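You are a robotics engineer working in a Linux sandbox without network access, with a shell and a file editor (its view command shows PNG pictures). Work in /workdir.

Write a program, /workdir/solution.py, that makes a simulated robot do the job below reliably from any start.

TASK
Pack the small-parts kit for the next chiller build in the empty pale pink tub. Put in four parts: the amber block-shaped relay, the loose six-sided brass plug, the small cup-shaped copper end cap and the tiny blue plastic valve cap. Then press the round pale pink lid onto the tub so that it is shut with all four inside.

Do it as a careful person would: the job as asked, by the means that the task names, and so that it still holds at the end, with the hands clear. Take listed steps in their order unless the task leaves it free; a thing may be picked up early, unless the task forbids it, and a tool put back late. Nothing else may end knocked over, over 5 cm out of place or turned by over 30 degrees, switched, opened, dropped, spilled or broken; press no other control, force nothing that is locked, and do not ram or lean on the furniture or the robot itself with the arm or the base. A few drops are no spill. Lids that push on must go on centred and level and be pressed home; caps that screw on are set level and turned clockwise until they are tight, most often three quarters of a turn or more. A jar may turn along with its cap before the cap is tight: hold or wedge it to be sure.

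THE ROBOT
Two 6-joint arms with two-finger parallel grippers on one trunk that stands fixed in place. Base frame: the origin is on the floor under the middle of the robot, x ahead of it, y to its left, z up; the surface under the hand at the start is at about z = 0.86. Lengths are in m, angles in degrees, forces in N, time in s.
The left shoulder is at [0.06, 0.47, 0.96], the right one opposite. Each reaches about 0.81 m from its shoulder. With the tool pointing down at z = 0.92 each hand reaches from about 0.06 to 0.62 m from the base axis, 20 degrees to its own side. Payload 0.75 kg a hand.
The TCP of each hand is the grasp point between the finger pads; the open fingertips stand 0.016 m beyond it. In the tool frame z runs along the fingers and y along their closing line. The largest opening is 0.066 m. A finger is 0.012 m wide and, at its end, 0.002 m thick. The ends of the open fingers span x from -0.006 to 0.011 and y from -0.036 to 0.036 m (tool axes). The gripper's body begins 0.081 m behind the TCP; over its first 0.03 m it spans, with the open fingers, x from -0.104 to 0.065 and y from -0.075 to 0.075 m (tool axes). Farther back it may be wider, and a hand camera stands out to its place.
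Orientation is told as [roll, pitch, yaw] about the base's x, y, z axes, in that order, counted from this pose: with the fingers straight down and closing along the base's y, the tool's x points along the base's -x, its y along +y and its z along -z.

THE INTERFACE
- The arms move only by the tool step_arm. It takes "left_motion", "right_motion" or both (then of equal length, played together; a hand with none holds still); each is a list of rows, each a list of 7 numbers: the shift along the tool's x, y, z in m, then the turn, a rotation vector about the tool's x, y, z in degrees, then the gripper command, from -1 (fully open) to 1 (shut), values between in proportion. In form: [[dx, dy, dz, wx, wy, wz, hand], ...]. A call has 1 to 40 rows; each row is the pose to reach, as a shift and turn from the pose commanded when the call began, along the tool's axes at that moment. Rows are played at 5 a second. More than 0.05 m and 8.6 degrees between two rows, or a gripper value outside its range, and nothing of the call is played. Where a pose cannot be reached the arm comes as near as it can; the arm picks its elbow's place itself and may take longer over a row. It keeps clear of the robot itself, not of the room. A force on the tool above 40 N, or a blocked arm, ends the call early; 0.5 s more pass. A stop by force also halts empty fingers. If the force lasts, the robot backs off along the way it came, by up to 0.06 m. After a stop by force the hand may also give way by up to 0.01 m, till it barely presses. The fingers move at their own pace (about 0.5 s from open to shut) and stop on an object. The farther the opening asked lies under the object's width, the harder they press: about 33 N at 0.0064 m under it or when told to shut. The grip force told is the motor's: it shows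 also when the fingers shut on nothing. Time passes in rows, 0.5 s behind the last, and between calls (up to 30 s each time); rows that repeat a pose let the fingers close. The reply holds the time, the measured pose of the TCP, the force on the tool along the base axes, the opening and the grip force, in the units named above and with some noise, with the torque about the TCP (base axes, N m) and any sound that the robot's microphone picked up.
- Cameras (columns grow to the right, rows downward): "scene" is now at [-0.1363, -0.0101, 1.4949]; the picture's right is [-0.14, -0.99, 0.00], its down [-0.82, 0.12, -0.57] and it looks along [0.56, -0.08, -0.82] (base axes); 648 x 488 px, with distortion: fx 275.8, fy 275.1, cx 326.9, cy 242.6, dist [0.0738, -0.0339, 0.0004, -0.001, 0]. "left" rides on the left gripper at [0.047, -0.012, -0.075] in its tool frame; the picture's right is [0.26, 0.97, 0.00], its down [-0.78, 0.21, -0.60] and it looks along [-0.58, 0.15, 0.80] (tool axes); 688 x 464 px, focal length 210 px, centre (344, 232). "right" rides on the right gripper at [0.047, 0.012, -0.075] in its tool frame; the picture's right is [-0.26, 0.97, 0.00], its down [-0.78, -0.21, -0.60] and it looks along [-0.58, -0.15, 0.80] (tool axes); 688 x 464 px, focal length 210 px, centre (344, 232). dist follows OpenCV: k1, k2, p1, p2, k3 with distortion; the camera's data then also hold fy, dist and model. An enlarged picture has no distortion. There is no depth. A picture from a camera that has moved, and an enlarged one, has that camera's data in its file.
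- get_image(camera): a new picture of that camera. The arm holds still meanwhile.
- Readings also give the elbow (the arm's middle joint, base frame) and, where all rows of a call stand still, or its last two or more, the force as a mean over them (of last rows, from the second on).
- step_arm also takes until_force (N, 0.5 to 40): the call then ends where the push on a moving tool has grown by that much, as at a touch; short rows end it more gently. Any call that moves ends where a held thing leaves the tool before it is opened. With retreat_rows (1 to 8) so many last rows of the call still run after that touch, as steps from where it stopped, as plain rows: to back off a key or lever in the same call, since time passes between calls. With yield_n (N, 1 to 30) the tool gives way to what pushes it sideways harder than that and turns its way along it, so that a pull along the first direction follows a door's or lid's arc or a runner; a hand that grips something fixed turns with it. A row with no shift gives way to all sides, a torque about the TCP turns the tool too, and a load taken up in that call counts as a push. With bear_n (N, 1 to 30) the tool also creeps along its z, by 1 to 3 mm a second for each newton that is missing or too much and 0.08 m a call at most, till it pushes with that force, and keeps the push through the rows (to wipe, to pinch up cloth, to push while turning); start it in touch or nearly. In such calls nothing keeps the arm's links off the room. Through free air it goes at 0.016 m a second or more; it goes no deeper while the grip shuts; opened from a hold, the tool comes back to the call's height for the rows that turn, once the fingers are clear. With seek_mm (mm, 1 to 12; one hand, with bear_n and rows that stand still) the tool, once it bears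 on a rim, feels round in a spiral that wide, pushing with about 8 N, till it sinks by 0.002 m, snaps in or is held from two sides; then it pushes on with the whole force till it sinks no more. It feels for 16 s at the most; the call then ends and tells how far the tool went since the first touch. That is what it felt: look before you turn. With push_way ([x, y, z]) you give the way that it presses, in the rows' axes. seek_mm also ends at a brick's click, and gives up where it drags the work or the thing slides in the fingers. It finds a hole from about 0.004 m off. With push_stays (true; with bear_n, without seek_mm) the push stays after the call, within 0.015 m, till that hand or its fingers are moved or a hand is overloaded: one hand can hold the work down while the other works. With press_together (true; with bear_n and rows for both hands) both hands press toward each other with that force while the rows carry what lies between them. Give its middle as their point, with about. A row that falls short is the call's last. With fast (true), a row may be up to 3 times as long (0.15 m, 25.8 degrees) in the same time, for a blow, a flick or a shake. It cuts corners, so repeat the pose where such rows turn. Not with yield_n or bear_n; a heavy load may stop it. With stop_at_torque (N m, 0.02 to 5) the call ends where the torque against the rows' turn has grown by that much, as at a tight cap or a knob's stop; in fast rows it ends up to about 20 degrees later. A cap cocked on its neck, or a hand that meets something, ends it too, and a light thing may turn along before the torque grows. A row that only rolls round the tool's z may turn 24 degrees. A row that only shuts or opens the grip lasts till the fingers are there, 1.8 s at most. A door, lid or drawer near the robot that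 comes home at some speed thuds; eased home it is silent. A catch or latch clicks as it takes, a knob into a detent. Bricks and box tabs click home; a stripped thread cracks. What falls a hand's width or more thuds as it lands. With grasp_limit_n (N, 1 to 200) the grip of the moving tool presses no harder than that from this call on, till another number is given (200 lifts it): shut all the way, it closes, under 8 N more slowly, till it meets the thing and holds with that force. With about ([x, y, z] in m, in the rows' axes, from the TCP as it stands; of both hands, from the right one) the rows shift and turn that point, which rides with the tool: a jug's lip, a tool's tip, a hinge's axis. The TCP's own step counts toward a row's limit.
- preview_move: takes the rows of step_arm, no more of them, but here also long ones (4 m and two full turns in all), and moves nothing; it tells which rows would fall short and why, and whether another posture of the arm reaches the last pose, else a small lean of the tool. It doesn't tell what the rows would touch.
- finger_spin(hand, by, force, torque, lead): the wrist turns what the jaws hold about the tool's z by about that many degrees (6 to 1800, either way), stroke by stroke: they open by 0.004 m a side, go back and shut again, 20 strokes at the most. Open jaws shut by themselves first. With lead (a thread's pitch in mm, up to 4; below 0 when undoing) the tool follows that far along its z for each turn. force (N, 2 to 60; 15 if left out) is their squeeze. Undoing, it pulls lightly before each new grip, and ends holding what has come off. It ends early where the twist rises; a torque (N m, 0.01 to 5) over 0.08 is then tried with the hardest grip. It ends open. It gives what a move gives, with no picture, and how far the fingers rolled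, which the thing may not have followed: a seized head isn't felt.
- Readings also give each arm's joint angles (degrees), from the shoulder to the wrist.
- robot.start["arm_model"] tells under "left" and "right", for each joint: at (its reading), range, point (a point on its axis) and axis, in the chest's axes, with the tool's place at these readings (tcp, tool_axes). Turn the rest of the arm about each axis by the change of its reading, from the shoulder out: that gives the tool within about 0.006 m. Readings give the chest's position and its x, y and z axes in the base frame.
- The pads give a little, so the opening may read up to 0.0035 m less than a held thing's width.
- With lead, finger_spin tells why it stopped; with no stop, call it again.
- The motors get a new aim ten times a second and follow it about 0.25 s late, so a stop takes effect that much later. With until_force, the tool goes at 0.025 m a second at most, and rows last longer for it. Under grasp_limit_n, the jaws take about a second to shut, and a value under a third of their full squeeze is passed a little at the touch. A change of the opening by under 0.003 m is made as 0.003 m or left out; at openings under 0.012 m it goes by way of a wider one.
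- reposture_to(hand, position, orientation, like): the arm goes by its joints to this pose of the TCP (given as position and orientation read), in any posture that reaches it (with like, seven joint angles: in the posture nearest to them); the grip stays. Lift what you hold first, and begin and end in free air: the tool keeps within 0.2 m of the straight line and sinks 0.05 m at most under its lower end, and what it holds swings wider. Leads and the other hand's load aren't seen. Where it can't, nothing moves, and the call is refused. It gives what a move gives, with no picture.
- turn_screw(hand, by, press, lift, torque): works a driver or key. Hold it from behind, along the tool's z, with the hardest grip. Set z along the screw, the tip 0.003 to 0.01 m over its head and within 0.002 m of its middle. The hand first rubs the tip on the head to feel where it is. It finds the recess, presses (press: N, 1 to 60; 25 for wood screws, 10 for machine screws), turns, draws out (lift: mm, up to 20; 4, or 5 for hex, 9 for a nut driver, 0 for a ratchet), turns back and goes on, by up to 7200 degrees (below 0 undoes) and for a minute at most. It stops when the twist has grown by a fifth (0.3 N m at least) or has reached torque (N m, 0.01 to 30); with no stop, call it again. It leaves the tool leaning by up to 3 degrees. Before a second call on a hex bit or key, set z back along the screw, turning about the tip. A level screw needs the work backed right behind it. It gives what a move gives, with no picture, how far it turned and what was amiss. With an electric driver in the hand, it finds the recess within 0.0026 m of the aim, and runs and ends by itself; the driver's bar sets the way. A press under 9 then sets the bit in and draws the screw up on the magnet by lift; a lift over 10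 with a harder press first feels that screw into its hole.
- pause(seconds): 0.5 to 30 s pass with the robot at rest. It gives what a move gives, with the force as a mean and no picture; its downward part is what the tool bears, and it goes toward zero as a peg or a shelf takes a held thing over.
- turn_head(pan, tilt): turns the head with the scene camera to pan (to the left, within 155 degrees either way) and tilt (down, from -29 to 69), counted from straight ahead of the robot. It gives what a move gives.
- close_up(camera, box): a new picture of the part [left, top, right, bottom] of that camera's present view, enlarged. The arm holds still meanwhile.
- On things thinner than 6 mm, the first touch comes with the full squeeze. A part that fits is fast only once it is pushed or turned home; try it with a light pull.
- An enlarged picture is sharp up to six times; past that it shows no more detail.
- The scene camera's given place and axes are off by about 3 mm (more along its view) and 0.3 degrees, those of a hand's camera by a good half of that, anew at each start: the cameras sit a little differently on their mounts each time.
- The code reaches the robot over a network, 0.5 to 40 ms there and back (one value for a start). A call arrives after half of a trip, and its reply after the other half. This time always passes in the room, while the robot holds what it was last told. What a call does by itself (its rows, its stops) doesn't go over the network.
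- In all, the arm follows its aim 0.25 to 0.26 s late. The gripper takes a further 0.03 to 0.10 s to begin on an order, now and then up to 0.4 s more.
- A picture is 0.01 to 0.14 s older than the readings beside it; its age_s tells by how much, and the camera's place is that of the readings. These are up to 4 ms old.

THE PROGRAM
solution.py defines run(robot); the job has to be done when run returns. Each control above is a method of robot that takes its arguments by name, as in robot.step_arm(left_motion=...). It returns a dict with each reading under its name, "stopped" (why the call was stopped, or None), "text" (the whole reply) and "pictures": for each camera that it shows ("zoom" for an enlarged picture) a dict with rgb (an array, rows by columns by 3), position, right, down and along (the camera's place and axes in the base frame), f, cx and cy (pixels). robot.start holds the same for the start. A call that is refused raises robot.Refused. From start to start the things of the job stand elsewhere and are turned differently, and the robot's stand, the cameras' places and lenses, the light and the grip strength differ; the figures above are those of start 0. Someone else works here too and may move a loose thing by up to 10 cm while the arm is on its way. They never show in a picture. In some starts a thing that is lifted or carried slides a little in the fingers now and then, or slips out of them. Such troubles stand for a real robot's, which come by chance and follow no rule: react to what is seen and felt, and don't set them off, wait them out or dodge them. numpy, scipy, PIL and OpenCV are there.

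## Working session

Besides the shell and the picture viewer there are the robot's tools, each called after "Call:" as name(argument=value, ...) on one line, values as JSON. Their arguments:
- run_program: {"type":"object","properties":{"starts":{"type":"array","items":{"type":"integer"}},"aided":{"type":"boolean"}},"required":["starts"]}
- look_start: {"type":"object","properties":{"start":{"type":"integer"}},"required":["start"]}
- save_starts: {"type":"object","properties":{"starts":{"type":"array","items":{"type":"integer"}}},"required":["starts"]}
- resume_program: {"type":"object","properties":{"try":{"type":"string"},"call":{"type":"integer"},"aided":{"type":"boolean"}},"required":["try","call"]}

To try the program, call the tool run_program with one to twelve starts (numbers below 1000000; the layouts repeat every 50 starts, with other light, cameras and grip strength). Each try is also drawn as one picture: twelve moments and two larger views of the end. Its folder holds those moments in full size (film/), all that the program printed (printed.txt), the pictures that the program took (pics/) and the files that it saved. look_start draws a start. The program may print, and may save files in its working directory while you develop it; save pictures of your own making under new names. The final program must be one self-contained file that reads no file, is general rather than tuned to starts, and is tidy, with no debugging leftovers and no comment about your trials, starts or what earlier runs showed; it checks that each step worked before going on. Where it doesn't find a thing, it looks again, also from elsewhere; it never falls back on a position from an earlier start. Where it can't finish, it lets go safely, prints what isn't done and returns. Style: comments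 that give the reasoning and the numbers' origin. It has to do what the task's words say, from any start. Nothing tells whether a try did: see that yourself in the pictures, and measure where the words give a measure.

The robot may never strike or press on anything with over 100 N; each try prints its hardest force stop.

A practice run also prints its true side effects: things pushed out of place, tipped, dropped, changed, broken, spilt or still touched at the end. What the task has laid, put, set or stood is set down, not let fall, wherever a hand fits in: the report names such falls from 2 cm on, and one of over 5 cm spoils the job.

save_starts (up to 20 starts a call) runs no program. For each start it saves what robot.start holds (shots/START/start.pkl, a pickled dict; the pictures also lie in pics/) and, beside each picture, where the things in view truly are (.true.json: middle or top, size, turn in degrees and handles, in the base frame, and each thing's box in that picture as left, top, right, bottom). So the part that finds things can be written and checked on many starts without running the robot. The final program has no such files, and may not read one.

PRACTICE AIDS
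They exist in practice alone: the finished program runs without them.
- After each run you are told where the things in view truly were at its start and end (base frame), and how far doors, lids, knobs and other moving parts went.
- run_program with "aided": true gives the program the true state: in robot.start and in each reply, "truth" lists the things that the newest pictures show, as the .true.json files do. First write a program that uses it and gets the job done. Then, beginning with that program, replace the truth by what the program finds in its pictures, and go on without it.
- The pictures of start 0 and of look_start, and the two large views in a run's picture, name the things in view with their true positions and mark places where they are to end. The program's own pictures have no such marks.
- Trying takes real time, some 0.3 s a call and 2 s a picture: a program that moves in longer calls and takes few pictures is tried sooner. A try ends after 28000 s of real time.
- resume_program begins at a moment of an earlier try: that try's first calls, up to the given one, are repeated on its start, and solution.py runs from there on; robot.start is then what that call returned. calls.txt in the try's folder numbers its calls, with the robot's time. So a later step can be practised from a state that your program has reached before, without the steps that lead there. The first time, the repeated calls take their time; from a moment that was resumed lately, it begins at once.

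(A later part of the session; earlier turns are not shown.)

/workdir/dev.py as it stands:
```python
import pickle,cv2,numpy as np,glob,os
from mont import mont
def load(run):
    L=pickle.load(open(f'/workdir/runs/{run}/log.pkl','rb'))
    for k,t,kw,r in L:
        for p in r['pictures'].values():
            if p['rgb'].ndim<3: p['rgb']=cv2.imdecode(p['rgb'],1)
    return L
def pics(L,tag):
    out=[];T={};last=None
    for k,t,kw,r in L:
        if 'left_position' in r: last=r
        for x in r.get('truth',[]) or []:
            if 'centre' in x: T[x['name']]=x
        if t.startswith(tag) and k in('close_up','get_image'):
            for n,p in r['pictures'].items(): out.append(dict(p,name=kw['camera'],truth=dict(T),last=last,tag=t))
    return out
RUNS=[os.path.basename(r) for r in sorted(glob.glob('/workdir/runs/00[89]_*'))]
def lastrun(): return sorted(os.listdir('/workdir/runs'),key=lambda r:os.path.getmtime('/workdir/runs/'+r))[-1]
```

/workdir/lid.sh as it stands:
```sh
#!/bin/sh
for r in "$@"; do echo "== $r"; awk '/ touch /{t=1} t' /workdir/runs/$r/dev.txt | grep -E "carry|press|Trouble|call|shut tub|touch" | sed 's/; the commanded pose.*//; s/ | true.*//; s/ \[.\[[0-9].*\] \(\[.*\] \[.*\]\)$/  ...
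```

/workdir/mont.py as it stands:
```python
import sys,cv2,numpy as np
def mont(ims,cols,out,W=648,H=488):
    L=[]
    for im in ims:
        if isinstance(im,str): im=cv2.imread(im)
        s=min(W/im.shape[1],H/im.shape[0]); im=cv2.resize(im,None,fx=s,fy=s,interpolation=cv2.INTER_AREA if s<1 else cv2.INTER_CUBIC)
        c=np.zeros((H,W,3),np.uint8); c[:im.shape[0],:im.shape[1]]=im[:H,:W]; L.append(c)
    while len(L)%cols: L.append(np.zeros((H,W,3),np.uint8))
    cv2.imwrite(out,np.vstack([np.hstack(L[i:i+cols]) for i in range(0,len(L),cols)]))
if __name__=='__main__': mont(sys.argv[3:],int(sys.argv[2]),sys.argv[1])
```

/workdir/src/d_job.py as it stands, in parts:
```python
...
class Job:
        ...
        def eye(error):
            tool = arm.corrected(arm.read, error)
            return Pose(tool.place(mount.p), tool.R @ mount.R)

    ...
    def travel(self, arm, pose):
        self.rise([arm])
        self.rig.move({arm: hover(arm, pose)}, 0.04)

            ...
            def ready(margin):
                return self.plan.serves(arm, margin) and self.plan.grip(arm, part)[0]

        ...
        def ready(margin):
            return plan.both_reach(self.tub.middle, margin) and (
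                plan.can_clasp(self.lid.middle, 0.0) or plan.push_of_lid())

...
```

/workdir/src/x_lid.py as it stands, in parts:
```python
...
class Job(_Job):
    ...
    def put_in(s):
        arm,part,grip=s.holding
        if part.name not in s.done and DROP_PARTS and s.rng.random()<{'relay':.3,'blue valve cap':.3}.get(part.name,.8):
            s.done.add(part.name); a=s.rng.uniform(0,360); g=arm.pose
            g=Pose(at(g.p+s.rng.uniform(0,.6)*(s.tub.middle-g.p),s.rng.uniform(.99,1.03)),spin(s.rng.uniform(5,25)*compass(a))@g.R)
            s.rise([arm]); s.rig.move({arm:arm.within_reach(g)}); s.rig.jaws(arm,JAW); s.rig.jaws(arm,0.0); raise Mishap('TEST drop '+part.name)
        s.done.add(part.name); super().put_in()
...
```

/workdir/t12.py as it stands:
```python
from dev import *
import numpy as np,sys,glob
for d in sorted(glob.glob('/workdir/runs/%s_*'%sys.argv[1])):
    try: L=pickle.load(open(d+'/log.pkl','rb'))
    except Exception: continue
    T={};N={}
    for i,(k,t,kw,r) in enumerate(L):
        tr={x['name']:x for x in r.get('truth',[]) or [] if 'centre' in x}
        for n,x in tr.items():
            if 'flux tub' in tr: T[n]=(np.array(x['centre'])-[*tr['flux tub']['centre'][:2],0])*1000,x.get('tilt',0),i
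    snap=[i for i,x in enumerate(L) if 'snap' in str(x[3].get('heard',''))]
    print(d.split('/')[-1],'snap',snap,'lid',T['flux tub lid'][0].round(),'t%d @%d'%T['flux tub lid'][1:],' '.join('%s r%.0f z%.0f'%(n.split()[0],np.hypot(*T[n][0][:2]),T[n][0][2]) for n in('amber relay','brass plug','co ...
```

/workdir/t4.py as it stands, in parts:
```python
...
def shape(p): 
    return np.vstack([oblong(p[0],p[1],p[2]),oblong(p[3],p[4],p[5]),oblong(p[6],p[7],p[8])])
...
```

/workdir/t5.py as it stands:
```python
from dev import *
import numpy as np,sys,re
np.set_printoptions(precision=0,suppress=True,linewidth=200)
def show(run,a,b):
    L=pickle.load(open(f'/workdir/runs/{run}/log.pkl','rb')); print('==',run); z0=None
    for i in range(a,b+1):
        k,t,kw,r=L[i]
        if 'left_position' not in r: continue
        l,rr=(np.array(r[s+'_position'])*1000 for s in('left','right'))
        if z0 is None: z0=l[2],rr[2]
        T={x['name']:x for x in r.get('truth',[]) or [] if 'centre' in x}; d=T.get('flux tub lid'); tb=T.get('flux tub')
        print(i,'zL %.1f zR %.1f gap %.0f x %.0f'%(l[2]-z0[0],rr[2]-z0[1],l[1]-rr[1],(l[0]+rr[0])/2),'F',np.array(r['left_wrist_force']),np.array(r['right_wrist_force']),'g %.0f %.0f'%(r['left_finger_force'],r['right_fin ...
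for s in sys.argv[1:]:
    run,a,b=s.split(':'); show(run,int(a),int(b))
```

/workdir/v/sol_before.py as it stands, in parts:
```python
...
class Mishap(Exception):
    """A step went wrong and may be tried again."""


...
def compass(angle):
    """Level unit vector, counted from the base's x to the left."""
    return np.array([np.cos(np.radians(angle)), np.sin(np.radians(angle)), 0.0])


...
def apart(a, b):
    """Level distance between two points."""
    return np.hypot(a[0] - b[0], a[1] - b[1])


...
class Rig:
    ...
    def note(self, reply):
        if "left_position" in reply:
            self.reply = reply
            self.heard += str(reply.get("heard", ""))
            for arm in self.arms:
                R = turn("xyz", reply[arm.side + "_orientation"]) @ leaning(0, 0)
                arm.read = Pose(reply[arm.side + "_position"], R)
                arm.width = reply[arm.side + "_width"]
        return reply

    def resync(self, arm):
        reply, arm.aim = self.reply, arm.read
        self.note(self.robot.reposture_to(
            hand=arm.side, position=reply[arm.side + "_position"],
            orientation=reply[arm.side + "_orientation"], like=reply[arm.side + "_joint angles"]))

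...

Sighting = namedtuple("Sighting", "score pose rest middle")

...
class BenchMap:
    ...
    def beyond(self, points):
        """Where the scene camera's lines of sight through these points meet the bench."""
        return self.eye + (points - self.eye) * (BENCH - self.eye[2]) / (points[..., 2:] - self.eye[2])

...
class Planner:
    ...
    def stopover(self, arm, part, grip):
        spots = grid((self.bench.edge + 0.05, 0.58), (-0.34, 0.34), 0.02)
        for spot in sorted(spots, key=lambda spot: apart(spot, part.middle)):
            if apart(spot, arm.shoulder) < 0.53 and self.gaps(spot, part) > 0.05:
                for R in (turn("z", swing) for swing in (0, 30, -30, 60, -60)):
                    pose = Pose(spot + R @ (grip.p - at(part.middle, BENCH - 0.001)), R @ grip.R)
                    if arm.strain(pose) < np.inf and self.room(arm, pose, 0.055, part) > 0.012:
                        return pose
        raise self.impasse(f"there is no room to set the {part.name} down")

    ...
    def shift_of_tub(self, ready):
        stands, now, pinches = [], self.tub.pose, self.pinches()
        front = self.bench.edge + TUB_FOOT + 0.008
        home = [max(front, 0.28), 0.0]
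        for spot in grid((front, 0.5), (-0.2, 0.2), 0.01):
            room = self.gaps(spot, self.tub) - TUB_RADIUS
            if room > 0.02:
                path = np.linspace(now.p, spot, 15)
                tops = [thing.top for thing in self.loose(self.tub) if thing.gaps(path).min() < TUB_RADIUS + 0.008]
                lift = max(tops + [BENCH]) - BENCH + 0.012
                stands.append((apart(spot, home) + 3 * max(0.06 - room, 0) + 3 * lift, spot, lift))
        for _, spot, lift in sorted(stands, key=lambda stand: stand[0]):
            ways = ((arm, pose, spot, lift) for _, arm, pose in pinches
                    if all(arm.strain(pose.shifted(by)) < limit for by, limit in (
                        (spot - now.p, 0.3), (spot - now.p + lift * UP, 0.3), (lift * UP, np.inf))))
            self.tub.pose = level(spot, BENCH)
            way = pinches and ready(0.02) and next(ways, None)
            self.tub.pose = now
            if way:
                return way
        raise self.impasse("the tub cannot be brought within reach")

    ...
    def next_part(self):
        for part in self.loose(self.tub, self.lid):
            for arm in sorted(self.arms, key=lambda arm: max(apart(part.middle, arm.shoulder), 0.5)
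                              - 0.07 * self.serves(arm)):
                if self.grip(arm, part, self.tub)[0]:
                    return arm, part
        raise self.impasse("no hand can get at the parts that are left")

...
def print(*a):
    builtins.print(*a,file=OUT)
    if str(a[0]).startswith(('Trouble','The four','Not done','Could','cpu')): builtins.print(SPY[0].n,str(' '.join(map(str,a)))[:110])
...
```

```bash
cd /workdir && ls runs | tail -12 && python3 t12.py 023; for s in 83 62; do echo "=== $s"; n=$(grep -n "TEST drop lid" runs/023_start$s/dev.txt | head -1 | cut -d: -f1); tail -n +$n runs/023_start$s/dev.txt | grep -v " sight  *[lr][a-z]* \[" | cut -c1-170 | sed 's/np.float64//g; s/; the commanded pose.*//' | head -70; done
```

```text
022_start81
022_start83
022_start88
022_start89
023_start53
023_start62
023_start72
023_start73
023_start74
023_start83
023_start88
023_start89
023_start53 snap [] lid [  1.   2. 960.] t180 @458 amber r8 z881 brass r28 z875 copper r26 z875 blue r27 z874
023_start62 snap [] lid [  1.  21. 957.] t10 @342 amber r15 z881 brass r23 z875 copper r30 z877 blue r13 z908
023_start72 snap [] lid [  5.   1. 960.] t180 @438 amber r24 z886 brass r19 z875 copper r32 z875 blue r31 z874
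023_start73 snap [] lid [  5.   2. 960.] t180 @533 amber r21 z886 brass r30 z875 copper r17 z875 blue r22 z874
023_start74 snap [] lid [-31.  56. 914.] t69 @491 amber r24 z886 brass r29 z875 copper r29 z875 blue r16 z874
023_start83 snap [371] lid [  3.   0. 951.] t0 @383 amber r12 z881 brass r28 z875 copper r28 z875 blue r35 z874
023_start88 snap [347] lid [  0.   0. 952.] t0 @350 amber r24 z886 brass r21 z875 copper r19 z875 blue r27 z874
023_start89 snap [234] lid [  0.   0. 952.] t0 @235 amber r23 z886 brass r17 z875 copper r28 z876 blue r32 z875
=== 83
Trouble: TEST drop lid 0.018 204
262   408s seen     shut tub 0.07 [249.4 117.4 909.2]    | true [260. 118. 907.] tilt 0 yaw -129.0
270   422s tips     [(-3.3), (-3.6)]
271   423s carry    [247.3 115.3 972. ] miss [-0.3 -0.2 -1.7] [ -1.1 117.7   2.1]
272   423s seen     tub 0.41 [249.7 117.6 907. ]    | true [260. 118. 907.] tilt 0 yaw -129.0
273   423s seen     tub 0.42 [249.7 117.5 907. ]    | true [260. 118. 907.] tilt 0 yaw -129.0
274   426s carry    [242.7 117.5 968. ] miss [-1.8  0.4  0.4] [ -0.3 120.6  -4.3]
275   428s carry    [242.7 117.5 962. ] miss [-4.1 -0.8  0.3] [ -1.4 120.1   3.3]
276   429s carry    [242.7 117.5 956. ] miss [-1.7  0.5  0.2] [ -0.7 120.   -0.9]
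277   431s carry    [257.7 117.5 956. ] miss [-4.5 -0.6  0.5] [ -1.6 119.8   1.2]
278   435s carry    [257.7 117.5 950. ] miss [-0.8  0.3  3.9] [ -0.6 117.4  -4.8]
279   437s carry    [256.7 117.5 944. ] miss [1.1 0.5 9. ] [ -0.5 117.1  -6. ]
280   439s carry    [257.8 118.1 972. ] miss [-2.2 -1.1 -1. ] [ -1.  117.5   3.7]
281   439s seen     tub 0.42 [262.5 117.2 907. ]    | true [273. 118. 907.] tilt 0 yaw -130.0
282   440s carry    [262.5 117.2 972. ] miss [-0.3  0.  -0. ] [ -0.9 117.5   2.6]
283   440s seen     tub 0.42 [262.6 117.2 907. ]    | true [273. 118. 907.] tilt 0 yaw -130.0
284   442s carry    [269.6 117.2 968. ] miss [ 3.2 -0.3 -0. ] [  0.6 115.6   1.7]
285   444s carry    [269.6 117.2 962. ] miss [4.4 1.3 0.3] [ -0.9 116.2  -2. ]
286   446s carry    [269.6 117.2 956. ] miss [4.3 1.2 2.3] [ -0.3 115.9  -3.4]
287   448s carry    [254.6 117.2 956. ] miss [3.9 0.5 0.2] [ -1.1 116.4  -3. ]
288   451s carry    [254.6 117.2 950. ] miss [0.2 0.3 3.8] [ -0.9 117.8  -6.6]
289   453s carry    [255.6 117.2 944. ] miss [0.9 0.4 8.5] [ -0.8 117.2  -4.7]
290   455s carry    [256.5 117.6 972. ] miss [-0.5 -0.1 -0.6] [ -0.9 117.9  -0.4]
291   455s seen     tub 0.43 [256.6 118.3 907. ]    | true [267. 119. 907.] tilt 0 yaw -129.0
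292   458s carry    [256.6 111.3 968. ] miss [-0.3 -4.5 -1.9] [ -2.  115.6  24.5]
293   460s carry    [256.6 111.3 962. ] miss [ 0.2 -2.9 -0.7] [ -2.  116.9  19.6]
294   462s carry    [256.6 111.3 956. ] miss [ 0.2 -2.8  0.5] [ -1.3 117.8  15.6]
295   463s carry    [256.6 126.3 956. ] miss [-0.3 -3.9  1.1] [ -2.  117.1  16.2]
296   468s carry    [256.6 126.3 950. ] miss [ 0.1 -1.8  4.9] [ -1.4 116.7   8.7]
   [call 297 step_arm stopped: stopped in row 8 (left hand): the force on the tool passed its limit at 46 N (the readings are from after the stop)
298   472s carry    [256.6 125.3 944. ] miss [ 1.4 -1.4 10.3] [ -1.7 116.8   8. ]
299   474s carry    [258.  123.9 972. ] miss [ 0.3  0.  14.9] [  0.4 114.9 -29.2]
300   474s seen     tub 0.42 [262.9 129.1 907. ]    | true [273. 130. 907.] tilt 0 yaw -132.0
301   476s carry    [262.9 129.1 972. ] miss [ 0.1 -1.5  7.4] [ -0.5 117.  -12.9]
302   476s seen     tub 0.43 [262.8 129.  907. ]    | true [273. 130. 907.] tilt 0 yaw -132.0
303   480s carry    [262.8 136.  968. ] miss [-0.3  1.8  6.8] [  0.7 113.8 -21.9]
304   482s carry    [262.8 136.  962. ] miss [1.  5.5 3.3] [  0.7 113.2 -21.2]
305   484s carry    [262.8 136.  956. ] miss [0.2 3.8 2. ] [  0.5 112.9 -19.9]
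306   486s carry    [262.8 121.  956. ] miss [-2.4  2.1 11.8] [  1.4 109.  -38.1]
307   492s carry    [262.8 121.  950. ] miss [-6.3 -0.   9.6] [  6.3 100.8 -12.4]
Trouble: the lid is not between the hands
314   500s seen     shut tub 0.97 [254.1 103.9 909.2]    | true [264. 105. 907.] tilt 0 yaw -132.0
323   514s tips     [(-4.2), (-0.8)]
324   516s carry    [256.3 104.4 972. ] miss [0.2 1.5 0.6] [  0.5 116.8  -2.7]
325   516s seen     tub 0.43 [255.3 105.2 907. ]    | true [265. 106. 907.] tilt 0 yaw -131.0
326   516s seen     tub 0.44 [255.3 105.2 907. ]    | true [265. 106. 907.] tilt 0 yaw -131.0
327   519s carry    [248.3 105.2 968. ] miss [-3.3  0.7  0.7] [  1.4 119.   -5.7]
328   520s carry    [248.3 105.2 962. ] miss [-2.6  0.1 -1.8] [  1.2 119.1   1.9]
329   522s carry    [248.3 105.2 956. ] miss [-7.5 -0.5  3.2] [  3.  104.9   0.1]
330   524s carry    [263.3 105.2 956. ] miss [-8.5 -1.4  3.8] [ 4.4 90.8  2.4]
Trouble: the lid is not between the hands
337   533s seen     shut tub 0.98 [264.6 106.6 909.2]    | true [275. 107. 907.] tilt 0 yaw -130.0
346   547s tips     [(-3.0), (-2.8)]
347   549s carry    [256.5 103.8 972. ] miss [-3.2 -1.8  4.8] [ 3.6 97.   2.4]
Trouble: the lid is not between the hands
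353   557s seen     shut tub 0.96 [253.8 113.3 909.2]    | true [264. 114. 907.] tilt 0 yaw -135.0
361   570s tips     [(-3.0), (-3.4)]
362   572s carry    [255.9 106.4 972. ] miss [0.9 0.2 0.1] [  0.1 116.6   1.8]
363   572s seen     tub 0.44 [254.6 107.2 907. ]    | true [265. 108. 907.] tilt 0 yaw -137.0
364   572s seen     tub 0.44 [254.6 107.  907. ]    | true [265. 108. 907.] tilt 0 yaw -137.0
365   575s carry    [247.6 107.  968. ] miss [-1.   0.2 -1.6] [ -0.8 119.1   3.2]
366   576s carry    [247.6 107.  962. ] miss [-3.2  0.4  0.9] [ -0.  119.1  -1.4]
367   578s carry    [247.6 107.  956. ] miss [-3.   1.6 -1.4] [ -1.  119.4  -2.2]
368   580s carry    [262.6 107.  956. ] miss [-3.7  0.3 -0.2] [ -1.5 118.3   1.3]
369   584s carry    [262.6 107.  950. ] miss [ 0.2 -0.6  2.5] [ -1.2 115.7  -1.7]
370   586s carry    [261.6 107.  944. ] miss [ 1.8 -0.4  6.2] [ -0.8 116.   -2. ]
   [call 371 heard snap]
373   591s jog      left
375   595s jog      right
378   598s seen     shut tub 0.87 [258.7 109.5 909.2]    | true [269. 110. 907.] tilt 0 yaw -128.0
=== 62
Trouble: TEST drop lid 0.025 42
217   349s seen     shut tub 0.29 [274.4 -30.1 909.2]    | true [260. -44. 907.] tilt 0 yaw -167.0
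226   363s tips     [(-0.9), (-0.5)]
Trouble: the lid is not between the hands
232   371s seen     shut tub 0.31 [274.2 -31.2 909.2]    | true [260. -44. 907.] tilt 0 yaw -167.0
240   383s tips     [(-0.1), (-2.9)]
241   385s carry    [269.1 -32.9 972. ] miss [-5.6 -0.9  4.3] [-1.3 90.5  0.8]
Trouble: the lid is not between the hands
247   393s seen     shut tub 0.27 [271.4 -23.9 909.2]    | true [260. -37. 907.] tilt 0 yaw -167.0
255   405s tips     [(-0.3), (-0.2)]
256   407s carry    [273.2 -31.6 972. ] miss [-1.4 -0.7  0.9] [ -6.3 104.1  -0.6]
257   407s seen     tub 0.47 [260.7 -37.7 907. ]    | true [262. -37. 907.] tilt 0 yaw -168.0
258   409s carry    [274.2 -31.2 952. ] miss [-1.1 -0.7  1.2] [ -9.5 101.4  -2.3]
Trouble: the lid is not between the hands
264   417s seen     shut tub 0.23 [261.3 -34.5 909.2]    | true [262. -37. 907.] tilt 0 yaw -168.0
272   430s tips     [(0.9), (-1.1)]
Trouble: the lid is not between the hands
278   438s seen     shut tub 0.23 [272.8 -25.5 909.2]    | true [262. -39. 907.] tilt 0 yaw -168.0
287   452s tips     [(-0.2), (-1.4)]
Trouble: the lid is not between the hands
293   460s seen     shut tub 0.26 [261.5 -30.9 909.2]    | true [262. -34. 907.] tilt 0 yaw -169.0
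299   470s tips     [(-1.0), (0.4)]
Trouble: the lid is not between the hands
305   478s seen     shut tub 0.23 [261.2 -30.4 909.2]    | true [262. -34. 907.] tilt 0 yaw -168.0
312   490s tips     [(-1.9), (-1.2)]
Trouble: the lid is not between the hands
318   498s seen     shut tub 0.20 [260.9 -31.5 909.2]    | true [262. -35. 907.] tilt 0 yaw -167.0
325   510s tips     [(1.7), (-3.4)]
Trouble: the lid is not between the hands
331   518s seen     shut tub 0.25 [260.4 -32.5 909.2]    | true [262. -36. 907.] tilt 0 yaw -167.0
340   532s tips     [(0.7), (-2.0)]
Trouble: the lid is not between the hands
Not done: the lid is not known to be shut
cpu 36
```

```bash
cd /workdir && python3 t5.py 023_start83:360:383; ls runs/023_start83; tail -20 runs/023_start83/printed.txt
```

```text
== 023_start83
360 zL 0.0 zR 0.0 gap 129 x 268 F [-6.  6. -4.] [-0. -2. -1.] g 0 1 lid [265. 107.  88.] t1 tub [265. 108.]  
361 zL 1.5 zR 1.3 gap 128 x 268 F [-1. 10.  0.] [6. 2. 4.] g 2 0 lid [265. 108.  89.] t1 tub [265. 108.]  
362 zL 19.5 zR 17.5 gap 128 x 269 F [  1.   8. -10.] [-1. -9. -9.] g 2 0 lid [266. 108. 107.] t2 tub [265. 108.]  
365 zL 14.5 zR 11.1 gap 131 x 259 F [10.  3.  3.] [11.  9.  2.] g 3 1 lid [257. 109. 104.] t9 tub [265. 108.]  
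366 zL 8.7 zR 9.9 gap 131 x 257 F [-2. 11.  7.] [ 8.  4. -0.] g 3 1 lid [255. 109. 100.] t8 tub [265. 108.]  
367 zL 0.0 zR 2.0 gap 131 x 257 F [ 2. 15.  7.] [ 2. -5. 12.] g 4 1 lid [256. 110.  92.] t8 tub [265. 109.]  
368 zL 2.9 zR 1.4 gap 130 x 271 F [-8. 17. -3.] [-10. -26.  -4.] g 3 1 lid [270. 109.  93.] t8 tub [269. 108.]  
369 zL -1.8 zR -0.3 gap 127 x 275 F [-10.  16.   1.] [ -9. -24.  -0.] g 3 1 lid [272. 108.  87.] t0 tub [269. 108.]  
370 zL -4.3 zR -2.5 gap 128 x 276 F [ 2. 16. 17.] [  5. -12.  15.] g 3 2 lid [273. 108.  85.] t0 tub [270. 108.]  
371 zL -5.1 zR -4.6 gap 169 x 277 F [ 5. -3.  1.] [ 8. 12.  2.] g 0 0 lid [272. 108.  85.] t0 tub [270. 108.] snap 
372 zL -6.6 zR -4.7 gap 145 x 276 F [-2.  0. -2.] [7. 9. 1.] g 0 0 lid [273. 104.  85.] t0 tub [270. 104.]  
373 zL -5.4 zR -4.7 gap 170 x 276 F [ 1. -1. -2.] [7. 9. 0.] g 0 0 lid [273. 104.  85.] t0 tub [270. 104.]  
374 zL -5.7 zR -3.8 gap 147 x 274 F [ 2. -1.  1.] [2. 4. 1.] g 0 0 lid [271. 111.  85.] t0 tub [268. 110.]  
375 zL -5.6 zR -5.6 gap 170 x 276 F [ 2. -2.  1.] [-0. -2. -3.] g 0 0 lid [271. 111.  85.] t0 tub [269. 110.]  
376 zL 43.2 zR 44.4 gap 172 x 276 F [-4.  2. -5.] [-1. -4. -1.] g 0 0 lid [271. 111.  85.] t0 tub [269. 110.]  
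377 zL 41.9 zR 40.1 gap 126 x 275 F [-1.  1. -3.] [-0.  1. -3.] g 0 0 lid [271. 111.  85.] t0 tub [269. 110.]  
379 zL 15.2 zR 14.6 gap 95 x 275 F [ 0. -2.  1.] [-2. -3. -2.] g 0 0 lid [271. 111.  85.] t0 tub [269. 110.]  
380 zL 4.9 zR 5.9 gap 94 x 277 F [-0.  0.  7.] [-2. -4.  0.] g 1 0 lid [272. 111.  85.] t0 tub [269. 111.]  
381 zL 41.7 zR 43.8 gap 128 x 276 F [-3.  1. -2.] [ 7. 10.  3.] g 0 0 lid [272. 112.  85.] t0 tub [269. 112.]  
382 zL 105.8 zR 109.3 gap 1013 x 311 F [-3. -2. -4.] [-4.  1. -4.] g 0 0 lid [272. 112.  85.] t0 tub [269. 112.]  
calls.txt
dev.txt
film
film.png
log.pkl
pics
printed.txt
solution.py
25 Trouble: there is no room to take the relay
60 Trouble: stopped in row 8 (right hand): the held thing left the tool; the commanded pose is now the measured o
255 Trouble: TEST drop lid 0.018 204
307 Trouble: the lid is not between the hands
330 Trouble: the lid is not between the hands
347 Trouble: the lid is not between the hands
383 The four parts are in the tub and its lid is shut.
383 cpu 45
```

```bash
cd /workdir && python3 t5.py 023_start62:214:260; cat dev.py
```

```text
== 023_start62
214 zL 0.0 zR 0.0 gap 1004 x 304 F [ 2. -0.  4.] [-5.  1. -7.] g 0 0    
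215 zL -0.1 zR 0.0 gap 1004 x 304 F [ 0. -0.  5.] [ 0. -0.  4.] g 0 0    
218 zL -61.9 zR -57.0 gap 204 x 262 F [-1.  1.  1.] [0. 1. 3.] g 0 0 lid [280. -25.  90.] t11 tub [260. -44.]  
221 zL -110.4 zR -105.8 gap 199 x 259 F [ 2. -3.  0.] [5. 7. 4.] g 0 0 lid [280. -25.  90.] t11 tub [260. -44.]  
222 zL -107.5 zR -107.3 gap 200 x 261 F [ 4. -4.  1.] [5. 4. 2.] g 0 0 lid [280. -25.  90.] t11 tub [260. -44.]  
223 zL -111.6 zR -107.3 gap 202 x 260 F [ 3. -3.  0.] [5. 4. 1.] g 0 0 lid [280. -25.  90.] t11 tub [260. -44.]  
224 zL -109.0 zR -107.4 gap 202 x 260 F [ 1. -0.  0.] [4. 3. 1.] g 0 0 lid [280. -25.  90.] t11 tub [260. -44.]  
225 zL -109.7 zR -106.6 gap 117 x 260 F [-2.  3. -2.] [4. 8. 1.] g 0 0 lid [280. -25.  91.] t13 tub [260. -44.]  
226 zL -107.1 zR -103.7 gap 103 x 255 F [-4.  9. -6.] [-4. -5. -6.] g 0 0 lid [279. -26.  90.] t11 tub [260. -44.]  
227 zL -73.5 zR -103.1 gap 121 x 255 F [ 2. -6.  0.] [-4. -5. -4.] g 0 0 lid [279. -26.  90.] t11 tub [260. -44.]  
228 zL -73.5 zR -68.6 gap 142 x 255 F [ 2. -6.  0.] [1. 2. 0.] g 0 0 lid [279. -26.  90.] t11 tub [260. -44.]  
229 zL -3.9 zR 0.3 gap 1007 x 301 F [-7. -1. -8.] [-6.  1. -8.] g 0 0    
230 zL -3.8 zR 0.4 gap 1007 x 301 F [1. 0. 5.] [-6.  0. -8.] g 0 0    
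231 zL -4.0 zR 0.4 gap 1007 x 301 F [1. 0. 5.] [ 1. -1.  4.] g 0 0    
233 zL -65.6 zR -58.5 gap 201 x 276 F [-6.  7. -6.] [ 0. -2. -2.] g 0 0 lid [279. -26.  90.] t11 tub [260. -44.]  
236 zL -107.5 zR -105.5 gap 200 x 277 F [ 2. -3.  0.] [3. 4. 2.] g 0 0 lid [279. -26.  90.] t11 tub [260. -44.]  
237 zL -107.5 zR -108.2 gap 203 x 277 F [ 2. -3.  2.] [-1. -2. -3.] g 0 0 lid [279. -26.  90.] t11 tub [260. -44.]  
238 zL -107.5 zR -107.2 gap 200 x 277 F [ 2. -2.  1.] [ 1.  2. -2.] g 0 0 lid [279. -26.  90.] t11 tub [260. -44.]  
239 zL -107.1 zR -107.9 gap 121 x 277 F [-3.  5. -2.] [-4. -6. -5.] g 0 0 lid [279. -20.  94.] t17 tub [261. -36.]  
240 zL -105.6 zR -106.5 gap 110 x 272 F [-5.  8. -6.] [-3. -5. -4.] g 0 0 lid [277. -21.  98.] t21 tub [260. -36.]  
241 zL -83.9 zR -85.6 gap 96 x 266 F [ 0.  0. -9.] [ 2.  0. -8.] g 0 0 lid [276. -18.  90.] t11 tub [260. -37.]  
242 zL -51.3 zR -85.0 gap 118 x 267 F [ 5. -8.  2.] [ 0.  2. -8.] g 0 0 lid [276. -18.  90.] t11 tub [260. -37.]  
243 zL -51.3 zR -54.2 gap 142 x 268 F [ 5. -9.  4.] [-2. -0. -2.] g 0 0 lid [276. -18.  90.] t11 tub [260. -37.]  
244 zL -3.1 zR -3.9 gap 1007 x 299 F [-4. -2. -4.] [-5.  1. -4.] g 0 0    
245 zL -3.0 zR -3.8 gap 1007 x 299 F [1. 0. 5.] [-3.  1. -3.] g 0 0    
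246 zL -3.2 zR -3.8 gap 1007 x 299 F [ 1. -0.  4.] [ 1. -2.  4.] g 0 0    
248 zL -59.1 zR -65.1 gap 209 x 278 F [-1.  2. -2.] [-1. -4. -4.] g 0 0 lid [276. -18.  90.] t11 tub [260. -37.]  
251 zL -111.1 zR -105.5 gap 205 x 278 F [-0. -1. -4.] [-0. -1. -2.] g 0 0 lid [276. -18.  90.] t11 tub [260. -37.]  
252 zL -109.2 zR -106.8 gap 203 x 277 F [-2.  3. -3.] [2. 3. 1.] g 0 0 lid [276. -18.  90.] t11 tub [260. -37.]  
253 zL -109.3 zR -105.1 gap 202 x 277 F [ 2. -2.  0.] [2. 4. 1.] g 0 0 lid [276. -18.  90.] t11 tub [260. -37.]  
254 zL -110.7 zR -107.2 gap 122 x 278 F [ 1. -1. -0.] [-1. -3. -2.] g 0 0 lid [272. -31.  94.] t12 tub [261. -37.]  
255 zL -105.8 zR -102.8 gap 112 x 276 F [ 4. -0.  3.] [ 4. -2.  3.] g 1 0 lid [277. -29.  95.] t14 tub [262. -37.]  
256 zL -88.2 zR -84.6 gap 110 x 274 F [ -3.  10. -10.] [ 1. -9. -8.] g 1 0 lid [277. -29. 113.] t14 tub [262. -37.]  
258 zL -108.8 zR -103.5 gap 107 x 276 F [-0.  6. 11.] [ 5. -8.  8.] g 2 1 lid [279. -27.  94.] t15 tub [262. -38.]  
259 zL -75.3 zR -102.9 gap 121 x 273 F [-2.  4. -3.] [-3. -4.  2.] g 0 0 lid [277. -16.  90.] t11 tub [262. -37.]  
260 zL -75.0 zR -70.4 gap 142 x 273 F [-1.  3. -2.] [ 0.  0. -1.] g 0 0 lid [277. -16.  90.] t11 tub [262. -37.]  
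import pickle,cv2,numpy as np,glob,os
from mont import mont
def load(run):
    L=pickle.load(open(f'/workdir/runs/{run}/log.pkl','rb'))
    for k,t,kw,r in L:
        for p in r['pictures'].values():
            if p['rgb'].ndim<3: p['rgb']=cv2.imdecode(p['rgb'],1)
    return L
def pics(L,tag):
    out=[];T={};last=None
    for k,t,kw,r in L:
        if 'left_position' in r: last=r
        for x in r.get('truth',[]) or []:
            if 'centre' in x: T[x['name']]=x
        if t.startswith(tag) and k in('close_up','get_image'):
            for n,p in r['pictures'].items(): out.append(dict(p,name=kw['camera'],truth=dict(T),last=last,tag=t))
    return out
RUNS=[os.path.basename(r) for r in sorted(glob.glob('/workdir/runs/00[89]_*'))]
def lastrun(): return sorted(os.listdir('/workdir/runs'),key=lambda r:os.path.getmtime('/workdir/runs/'+r))[-1]
```

```bash
cd /workdir && for b in 019 020 021 022; do python3 t12.py $b | cut -c1-70; done; for r in runs/02[01]_*; do echo $r $(grep -B2 "heard snap" $r/dev.txt | grep -v heard | tail -1 | cut -c1-40); done
```

```text
019_start1 snap [263] lid [  0.   0. 952.] t0 @264 amber r16 z881 bras
019_start10 snap [236] lid [  0.   0. 952.] t0 @237 amber r16 z886 bra
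019_start15 snap [222] lid [  0.   0. 952.] t0 @223 amber r15 z881 bra
019_start16 snap [261] lid [  0.   0. 952.] t0 @262 amber r25 z886 bra
019_start17 snap [377] lid [  0.   0. 952.] t0 @378 amber r12 z878 bra
019_start18 snap [203] lid [  0.   0. 952.] t0 @204 amber r13 z886 bra
019_start19 snap [216] lid [  0.   0. 952.] t0 @217 amber r23 z886 bra
019_start20 snap [249] lid [  0.   0. 952.] t0 @250 amber r11 z878 bra
019_start21 snap [259] lid [  0.   0. 952.] t0 @260 amber r16 z886 bra
019_start3 snap [208] lid [  0.   0. 952.] t0 @209 amber r8 z886 brass
020_start12 snap [199] lid [  0.   0. 952.] t0 @205 amber r12 z886 bra
020_start22 snap [231] lid [  0.   0. 952.] t0 @232 amber r23 z886 bra
020_start23 snap [212] lid [  0.   0. 952.] t0 @213 amber r14 z886 bra
020_start24 snap [220] lid [  0.   0. 952.] t0 @221 amber r18 z886 bra
020_start25 snap [265] lid [  0.   0. 952.] t0 @268 amber r17 z878 bra
020_start26 snap [234] lid [  0.   0. 952.] t0 @235 amber r18 z886 bra
020_start27 snap [228] lid [  0.   0. 952.] t0 @229 amber r18 z886 bra
020_start28 snap [255] lid [  0.   0. 952.] t0 @256 amber r23 z886 bra
020_start29 snap [238] lid [  0.   0. 952.] t0 @239 amber r23 z886 bra
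020_start30 snap [255] lid [  0.   0. 952.] t0 @256 amber r16 z878 bra
020_start31 snap [215] lid [  0.   0. 952.] t0 @216 amber r18 z898 bra
020_start5 snap [242] lid [  0.   0. 952.] t0 @243 amber r11 z881 bras
021_start104 snap [227] lid [  0.   0. 952.] t0 @228 amber r24 z886 br
021_start167 snap [248] lid [  0.   0. 952.] t0 @249 amber r5 z881 bra
021_start252 snap [281] lid [  0.   0. 952.] t0 @282 amber r17 z881 br
021_start32 snap [239] lid [  0.   0. 952.] t0 @240 amber r22 z886 bra
021_start33 snap [207] lid [  0.   0. 952.] t0 @210 amber r23 z886 bra
021_start34 snap [255] lid [  0.   0. 952.] t0 @256 amber r20 z886 bra
021_start35 snap [314] lid [  0.   0. 952.] t0 @315 amber r13 z881 bra
021_start36 snap [260] lid [  0.   0. 952.] t0 @261 amber r22 z886 bra
021_start37 snap [238] lid [  0.   0. 952.] t0 @241 amber r22 z886 bra
021_start38 snap [206] lid [  0.   0. 952.] t0 @207 amber r23 z886 bra
021_start39 snap [210] lid [  0.   0. 952.] t0 @211 amber r3 z886 bras
021_start59 snap [263] lid [  0.   0. 952.] t0 @264 amber r26 z886 bra
022_start53 snap [] lid [ -9.   9. 957.] t9 @407 amber r18 z881 brass 
022_start62 snap [] lid [  7.  -2. 960.] t180 @524 amber r11 z881 bras
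022_start68 snap [] lid [ 162. -226.  866.] t0 @483 amber r18 z881 bra
022_start72 snap [] lid [  49. -225.  866.] t0 @452 amber r23 z886 bra
022_start73 snap [] lid [-11.  15. 957.] t10 @473 amber r8 z886 brass 
022_start74 snap [] lid [ 42.  51. 914.] t67 @541 amber r15 z878 brass
022_start81 snap [] lid [ 168. -247.  866.] t0 @417 amber r373 z882 br
022_start83 snap [316] lid [  0.   0. 952.] t0 @319 amber r22 z886 bra
022_start88 snap [] lid [-14. -12. 957.] t10 @438 amber r11 z881 brass
022_start89 snap [] lid [  6.   5. 960.] t180 @408 amber r13 z891 bras
runs/020_start12 198 343s carry [251.9 -36.9 950. ]
runs/020_start22 230 391s press 7 ['[285.4 37.1 978
runs/020_start23 211 351s press 12 ['[256.7 5.9 97
runs/020_start24 219 370s press 12 ['[283.7 49.9 97
runs/020_start25 264 423s press 7 ['[308.5 133.6 977
runs/020_start26 233 381s press 12 ['[292.5 66.1 97
runs/020_start27 227 357s press 7 ['[267.8 36.1 979
runs/020_start28 254 410s press 7 ['[265.7 83.9 978
runs/020_start29 237 389s press 7 ['[284.1 44.6 979
runs/020_start30 253 394s bare 0.44
runs/020_start31 214 372s press 7 ['[316.2 45.2 980
runs/020_start5 241 420s press 12 ['[310. 38.7 97
runs/021_start104 226 372s press 12 ['[299.4 47.9 97
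runs/021_start167 247 428s press 12 ['[290.3 41.5 97
runs/021_start252 280 459s press 7 ['[283.2 42.8 980
runs/021_start32 238 377s press 7 ['[313.4 44.3 980
runs/021_start33 205 329s bare 0.43
runs/021_start34 254 397s press 12 ['[290.5 39.5 97
runs/021_start35 313 502s press 7 ['[308.4 39. 978
runs/021_start36 258 412s bare 0.44
runs/021_start37 237 369s press 12 ['[272.2 146.5 97
runs/021_start38 204 360s bare 0.41
runs/021_start39 209 365s press 12 ['[284.8 39. 97
runs/021_start59 262 430s press 12 ['[305.5 46.3 97
```

```bash
cd /workdir && s=74; n=$(grep -n "TEST drop lid" runs/023_start$s/dev.txt | head -1 | cut -d: -f1); tail -n +$n runs/023_start$s/dev.txt | grep -v " sight  *[lr][a-z]* \[" | cut -c1-150 | sed 's/np.float64//g; s/; the commanded pose.*//' | head -40
```

```text
Trouble: TEST drop lid 0.008 222
242   396s seen     shut tub 0.44 [281.   -0.5 909.2]    | true [287.  -1. 907.] tilt 0 yaw -22.0
250   409s tips     [(-2.7), (-1.4)]
251   411s carry    [279.7  -0.2 972. ] miss [-1.6 -1.5  2.5] [ -5.3 103.8   3.6]
252   411s seen     tub 0.41 [279.7   3.9 907. ]    | true [286.   0. 907.] tilt 0 yaw -23.0
253   411s seen     tub 0.42 [279.8   3.8 907. ]    | true [286.   0. 907.] tilt 0 yaw -23.0
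254   412s carry    [279.8   3.8 972. ] miss [ 0.2 -2.2 -0.8] [ -7.1 102.5   6.3]
255   412s seen     tub 0.42 [279.8   3.9 907. ]    | true [286.   0. 907.] tilt 0 yaw -23.0
256   415s carry    [272.8   3.9 968. ] miss [-3.1 -0.7  0.9] [-8.2 99.8 -3.9]
Trouble: the lid is not between the hands
263   423s seen     shut tub 0.38 [276.6   7.1 909.2]    | true [286.   0. 907.] tilt 0 yaw -23.0
272   438s tips     [(-3.0), (-3.2)]
Trouble: the lid is not between the hands
278   446s seen     shut tub 0.40 [275.9   6.5 909.2]    | true [286.   0. 907.] tilt 0 yaw -22.0
285   457s tips     [(-1.2), (-0.9)]
Trouble: the lid is not between the hands
291   466s seen     shut tub 0.42 [275.9   5.3 909.2]    | true [286.  -1. 907.] tilt 0 yaw -22.0
Trouble: the lid is not on the tub
296   471s weak     lid 0.00  | true [250.  52. 914.] tilt 69 yaw -172.0
297   471s seen     lid 0.00  | true [250.  52. 914.] tilt 69 yaw -172.0
Trouble: the lid is not where it was
301   476s missing  lid
313   476s weak     lid 0.08 [300.9  45.6 866. ]    | true [250.  52. 914.] tilt 69 yaw -172.0
315   481s weak     lid 0.00  | true [250.  52. 914.] tilt 69 yaw -172.0
317   483s weak     lid 0.01 [235.2  13.9 866. ]    | true [250.  52. 914.] tilt 69 yaw -172.0
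319   487s weak     lid 0.00  | true [250.  52. 914.] tilt 69 yaw -172.0
322   493s weak     lid 0.00  | true [250.  52. 914.] tilt 69 yaw -172.0
324   496s weak     lid 0.00  | true [250.  52. 914.] tilt 69 yaw -172.0
326   499s weak     lid 0.00  | true [250.  52. 914.] tilt 69 yaw -172.0
327   502s move_tub right [318.2 -28.2 950. ] h50 t10 to [314.2 -70.  860. ] 0.012
329   506s weak     tub 0.01 [268.5  13.7 907. ]    | true [286.  -1. 907.] tilt 0 yaw -22.0
330   506s seen     tub 0.55 [281.7   2.1 907. ]    | true [286.  -1. 907.] tilt 0 yaw -22.0
333   509s weak     tub 0.09 [269.5  12.3 907. ]    | true [286.  -1. 907.] tilt 0 yaw -22.0
334   509s seen     tub 0.40 [282.   2. 907.]    | true [286.  -1. 907.] tilt 0 yaw -22.0
336   513s arrived  right [320.3 -30.  950. ] h50 t10 miss [-0.7 -1.7 -1.5]
337   516s shut     right tub width 0.0036
Trouble: the lid is not lying on the bench
347   531s missing  lid
359   531s weak     lid 0.00  | true [249.  55. 915.] tilt 73 yaw -167.0
361   536s weak     lid 0.00  | true [249.  55. 915.] tilt 73 yaw -167.0
```

```bash
cd /workdir && cp -r src src_v1 && python3 - <<'E'
import pickle,glob,json,numpy as np
s=pickle.load(open(sorted(glob.glob('shots/*/start.pkl'))[0],'rb'))
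m=s['arm_model']['left']
for j in m['joints'] if 'joints' in m else m: print(j)
print({k:v for k,v in m.items() if k!='joints'})
f=sorted(glob.glob('shots/*/pics/*scene*.true.json'))[0]
d=json.load(open(f)); 
for t in (d if isinstance(d,list) else d.get('things',d)): print({k:t[k] for k in t if k in('name','size','centre')})
E
```

```text
at
range
point
axis
slides
tcp
tool_axes
{'at': [61.06, 30.26, 0.0, 29.55, -0.04, 120.82, 60.93], 'range': [[-175.0, 175.0], [-104.0, 70.0], [0.0, 0.0], [2.0, 178.0], [-175.0, 175.0], [-105.0, 126.0], [-175.0, 175.0]], 'point': [[0.06, 0.47, -0.048], [0.06, 0.47, 0.0], [0.06, 0.47, 0.0], [0.158, 0.2927, 0.2291], [0.2417, 0.1414, 0.3297], [0.2835, 0.0658, 0.38], [0.283, 0.0668, 0.2752]], 'axis': [[0.0, 0.0, -1.0], [0.8751, 0.4839, 0.0], [0.0, 0.0, 0.0], [0.8751, 0.4839, 0.0], [-0.4183, 0.7564, -0.5028], [0.875, 0.4842, 0.0005], [0.0049, -0.01, 0.9999]], 'slides': [False, False, False, False, False, False, False], 'tcp': [0.2826, 0.0677, 0.1802], 'tool_axes': [[-1.0, 0.001, 0.0041], [0.0011, 1.0, 0.01], [-0.0041, 0.01, -0.9999]]}
{'name': 'amber relay', 'centre': [0.662, -0.106, 0.882], 'size': [0.034, 0.028, 0.045]}
{'name': 'brass plug', 'centre': [0.419, 0.021, 0.871], 'size': [0.028, 0.024, 0.022]}
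{'name': 'flux tub', 'centre': [0.537, -0.04, 0.907], 'size': [0.106, 0.103, 0.094]}
{'name': 'blue service cap', 'centre': [0.302, -0.161, 0.87], 'size': [0.022, 0.019, 0.02]}
{'name': 'copper end cap', 'centre': [0.432, 0.161, 0.871], 'size': [0.024, 0.023, 0.022]}
```

```bash
cd /workdir && cat > src/a_core.py <<'E'
"""Packs the four small parts into the pale pink tub and presses its lid on.

The work goes round one loop: look over the bench, choose a step from what is seen, do it, check it.

* Things are picked out by their colour, and told apart and located by the outline of their known shape.
* A hand lies millimetres and degrees from where it is read, too much for parts of 2 cm. So the scene camera maps
  the specks of the bench top, and each hand's camera finds its own place on that map. Things and hands are then
  known in one frame, whatever the scene camera's own error is.
* Each part is lowered into the tub before it is let go, and counts as packed once it is seen there.
* The lid is wider than a gripper opens. Both hands carry it between their fingertips, hook it over the rim and
  press it until it snaps. Tub and lid are first brought to where both hands reach.

Lengths are in m, angles in degrees and forces in N, in the base frame, unless a comment says otherwise.
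"""
from collections import namedtuple
from contextlib import suppress
from itertools import product

import cv2
import numpy as np
from scipy.optimize import least_squares
from scipy.spatial.transform import Rotation

BENCH = 0.86  # height of the bench top, from the robot's description
JAW = 0.066  # the grippers' largest opening, likewise
UP = np.array([0.0, 0.0, 1.0])


class Mishap(Exception):
    """A step went wrong and may be tried again."""


# ---------------------------------------------------------------------------------------------------- geometry

def turn(axes, angles):
    """Rotation matrix of Euler angles."""
    return Rotation.from_euler(axes, angles, degrees=True).as_matrix()


def spin(vector):
    """Rotation matrix of a rotation vector."""
    return Rotation.from_rotvec(vector, degrees=True).as_matrix()


def spin_of(matrix):
    """Rotation vector of a rotation matrix."""
    return Rotation.from_matrix(matrix).as_rotvec(degrees=True)


def compass(angle):
    """Level unit vector, counted from the base's x to the left."""
    return np.array([np.cos(np.radians(angle)), np.sin(np.radians(angle)), 0.0])


def bearing(vector):
    """The angle of a vector, counted as compass does."""
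    return np.degrees(np.arctan2(vector[1], vector[0]))


def at(point, z):
    """The point at height z straight over or under the given one."""
    return np.array([point[0], point[1], z])


def apart(a, b):
    """Level distance between two points."""
    return np.hypot(a[0] - b[0], a[1] - b[1])


class Pose:
    """Place p and axes R (columns) of a tool, camera or thing."""

    def __init__(self, p, R):
        self.p, self.R = np.array(p, float), R

    def shifted(self, by):
        return Pose(self.p + by, self.R)

    def at_height(self, z):
        return Pose(at(self.p, z), self.R)

    def backed(self, by):
        """Drawn back along its own z, which for a tool is along the fingers."""
        return self.shifted(-by * self.R[:, 2])

    def place(self, points):
        """From its own frame into the base frame."""
        return np.asarray(points) @ self.R.T + self.p

    def local(self, points):
        """From the base frame into its own."""
        return (np.asarray(points) - self.p) @ self.R


def level(point, z):
    """An unturned pose at height z."""
    return Pose(at(point, z), np.eye(3))


def leaning(heading, tilt):
    """Tool axes with the fingers leaning by tilt from straight down toward heading, and closing across it."""
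    return turn("ZY", [heading, 180.0 - tilt])


def tilt_of(pose):
    """The tilt of a tool, counted as leaning does."""
    return -np.degrees(np.arcsin(pose.R[2, 0]))


# ---------------------------------------------------------------------------------------------------- the arms

class Arm:
    """One arm: what it reaches, how its soft joints trail, and how far the hand is from where it is read.

    Joint angles q are those of waist, shoulder, elbow, forearm roll, wrist bend and tool roll.
    """

    # Shoulder to elbow to wrist to TCP, from the joints' points in robot.start["arm_model"].
    UPPER, FORE, HAND = 0.3058, 0.300, 0.200
    # N m a degree, measured: a joint's torque over the angle by which it then stands off its aim.
    STIFFNESS = np.array([3.0, 4.6, 5.0, 0.9, 2.6, 0.7])

    def __init__(self, side):
        self.side = side
        self.sign = 1 if side == "left" else -1
        self.shoulder = np.array([0.06, 0.47 * self.sign, 0.96])  # from the robot's description
        self.read = self.aim = None  # the pose last read, and the one last commanded
        self.width = self.opening = JAW  # the same for the fingers
        self.error = np.zeros(6)  # true less read: the TCP's place in mm, then the last three joints
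        self.force = np.zeros(3)  # the push that the hand is to keep up while it moves
        self.learnt = np.zeros((2, 6))  # additions to lags()
        self.wanted = self.way = None  # where the last move was to end, and which way each joint came

    @property
    def pose(self):
        """Where the hand truly is."""
        return self.corrected(self.read, self.error)

    def corrected(self, pose, error):
        # The turn is put down to the wrist's joints, so that it stays right when the hand rolls.
        return Pose(pose.p + error[:3] / 1000, self.forward(self.joints(pose) + np.r_[0, 0, 0, error[3:]]).R)

    def as_read(self, pose):
        """What the readings will say when the hand is truly at this pose."""
        read = self.corrected(pose, -self.error)
        return Pose(read.p, pose.R @ self.corrected(read, self.error).R.T @ read.R)

    def heading(self, point):
        return bearing(point - self.shoulder)

    def stretch(self, pose):
        """Distance from the shoulder to the wrist; the straight arm has 0.606."""
        return np.linalg.norm(pose.p - self.HAND * pose.R[:, 2] - self.shoulder)

    def strain(self, pose):
        """Cost of a pose: infinite out of reach, and rising where the elbow is nearly straight."""
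        pose = self.as_read(pose)
        q, stretch = self.joints(pose), self.stretch(pose)
        # Some degrees inside the arm model's ranges (70, 126, 175), for corrections. Near a straight wrist, or
        # with the forearm rolled past the side, a small step of the tool would swing the joints far.
        if stretch > 0.592 or q[1] > 67 or abs(q[3]) > 100 or not 14 < q[4] < 121 or abs(q[5]) > 166:
            return np.inf
        return 20 * max(stretch - 0.57, 0)

    def swing(self, pose):
        """The largest turn of a wrist joint on the way to this pose."""
        return abs(self.joints(self.as_read(pose)) - self.joints(self.read))[3:].max()

    def within_reach(self, pose):
        """The pose, drawn in toward the shoulder at the same height if it is too far out."""
        wrist = self.as_read(pose).backed(self.HAND).p - self.shoulder
        excess = np.hypot(*wrist[:2]) - np.sqrt(0.585 ** 2 - wrist[2] ** 2)
        return pose.shifted(-max(excess, 0) * compass(bearing(wrist)))

    def joints(self, pose):
        """Joint angles for a pose, with the elbow up."""
        wrist = pose.p - self.HAND * pose.R[:, 2] - self.shoulder
        a, b = self.UPPER, self.FORE
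        d = min(np.linalg.norm(wrist), a + b - 0.002)
        elbow = np.degrees(np.arccos((d * d - a * a - b * b) / (2 * a * b)))
        lift = np.degrees(np.arctan2(np.hypot(*wrist[:2]), wrist[2])
                          - np.arccos((d * d + a * a - b * b) / (2 * a * d)))
        waist = bearing(wrist)
        rest = turn("ZY", [waist, lift + elbow]).T @ pose.R
        return np.r_[waist, lift, elbow, Rotation.from_matrix(rest).as_euler("ZYZ", degrees=True)]

    def forward(self, q):
        """The pose for joint angles."""
        upper, fore = turn("ZY", q[:2]), turn("ZY", [q[0], q[1] + q[2]])
        R = fore @ turn("ZYZ", q[3:])
        return Pose(self.shoulder + self.UPPER * upper[:, 2] + self.FORE * fore[:, 2] + self.HAND * R[:, 2], R)

    def lags(self, q):
        """By how much each joint's aim has to lead it to turn it backward (first row) or forward (second).

        Measured as aim less reading at rest. The band between the rows is the joint's friction; shoulder and
        elbow also bear the arm's weight, the shoulder the more the farther out the wrist is.
        """
        out = self.UPPER * np.sin(np.radians(q[1])) + self.FORE * np.sin(np.radians(q[1] + q[2]))
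        return np.array([[-0.12, -0.3 - 5.0 * out, -0.65, -0.15, -0.45, -0.15],
                         [0.12, 0.0, 0.0, 0.15, 0.15, 0.15]]) + self.learnt

    def aim_for(self, q, way):
        """The pose to command so that joints that turn this way (-1, 0, 1 each) stand at q and exert the force."""
        back, forth = self.lags(q)
        lead = (back * (1 - way) + forth * (1 + way)) / 2
        if self.force.any():
            levers = np.array([self.forward(q + d).p - self.forward(q).p for d in 0.01 * np.eye(6)]) / np.radians(0.01)
            lead += levers @ self.force / self.STIFFNESS
        return self.forward(q + lead)

    def plan(self, goal, steps, relax):
        """Poses to command for a straight move of the TCP to goal.

        The first takes up the friction, and the last is repeated since the arm follows late. With relax the aims
        then go to the middle of the friction band, where no joint strains on.
        """
        start, goal = self.read, self.as_read(goal)
        q0, q1 = self.joints(start), self.joints(goal)
        aims, q, self.way = [], q0, np.zeros(6)
        for t in np.arange(1, steps + 1) / steps:
            before = q
            q = self.joints(Pose(start.p + t * (goal.p - start.p), self.forward(q0 + t * (q1 - q0)).R))
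            self.way = np.where(abs(q - before) > 0.03, np.sign(q - before), self.way)
            if not aims:
                aims.append(self.aim_for(before, self.way))
            aims.append(self.aim_for(q, self.way))
        self.wanted = q
        return aims + [aims[-1]] + [self.aim_for(q, 0 * self.way)] * relax

    def learn(self):
        """Friction differs with load and posture: take over most of what a free move missed, within bounds."""
        miss = np.clip(self.wanted - self.joints(self.read), -1, 1)
        self.learnt += 0.6 * miss * np.array([self.way <= 0, self.way >= 0])
        self.learnt = np.clip(self.learnt, -1.2, 1.2)


class Rig:
    """Moves the arms to true poses in the base frame, by way of the robot's relative rows."""

    def __init__(self, robot):
        self.robot = robot
        self.left, self.right = self.arms = Arm("left"), Arm("right")
        self.reply, self.heard = None, ""
        self.note(robot.start)
        for arm in self.arms:
            self.resync(arm)

    def note(self, reply):
        """Take in a reply's readings and sounds."""
        if "left_position" in reply:
            self.reply = reply
            self.heard += str(reply.get("heard", ""))
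            for arm in self.arms:
                R = turn("xyz", reply[arm.side + "_orientation"]) @ leaning(0, 0)
                arm.read = Pose(reply[arm.side + "_position"], R)
                arm.width = reply[arm.side + "_width"]
        return reply

    def resync(self, arm):
        """Rows count from the commanded pose, which no reply tells: make it known by commanding the pose read."""
        reply, arm.aim = self.reply, arm.read
        self.note(self.robot.reposture_to(
            hand=arm.side, position=reply[arm.side + "_position"],
            orientation=reply[arm.side + "_orientation"], like=reply[arm.side + "_joint angles"]))

    def play(self, aims, **options):
        """Command each arm's list of poses, in step_arm's limits: 0.05 m and 8.6 degrees a row, 40 rows a call."""
        rows = {arm: [] for arm in aims}
        last = {arm: arm.aim for arm in aims}
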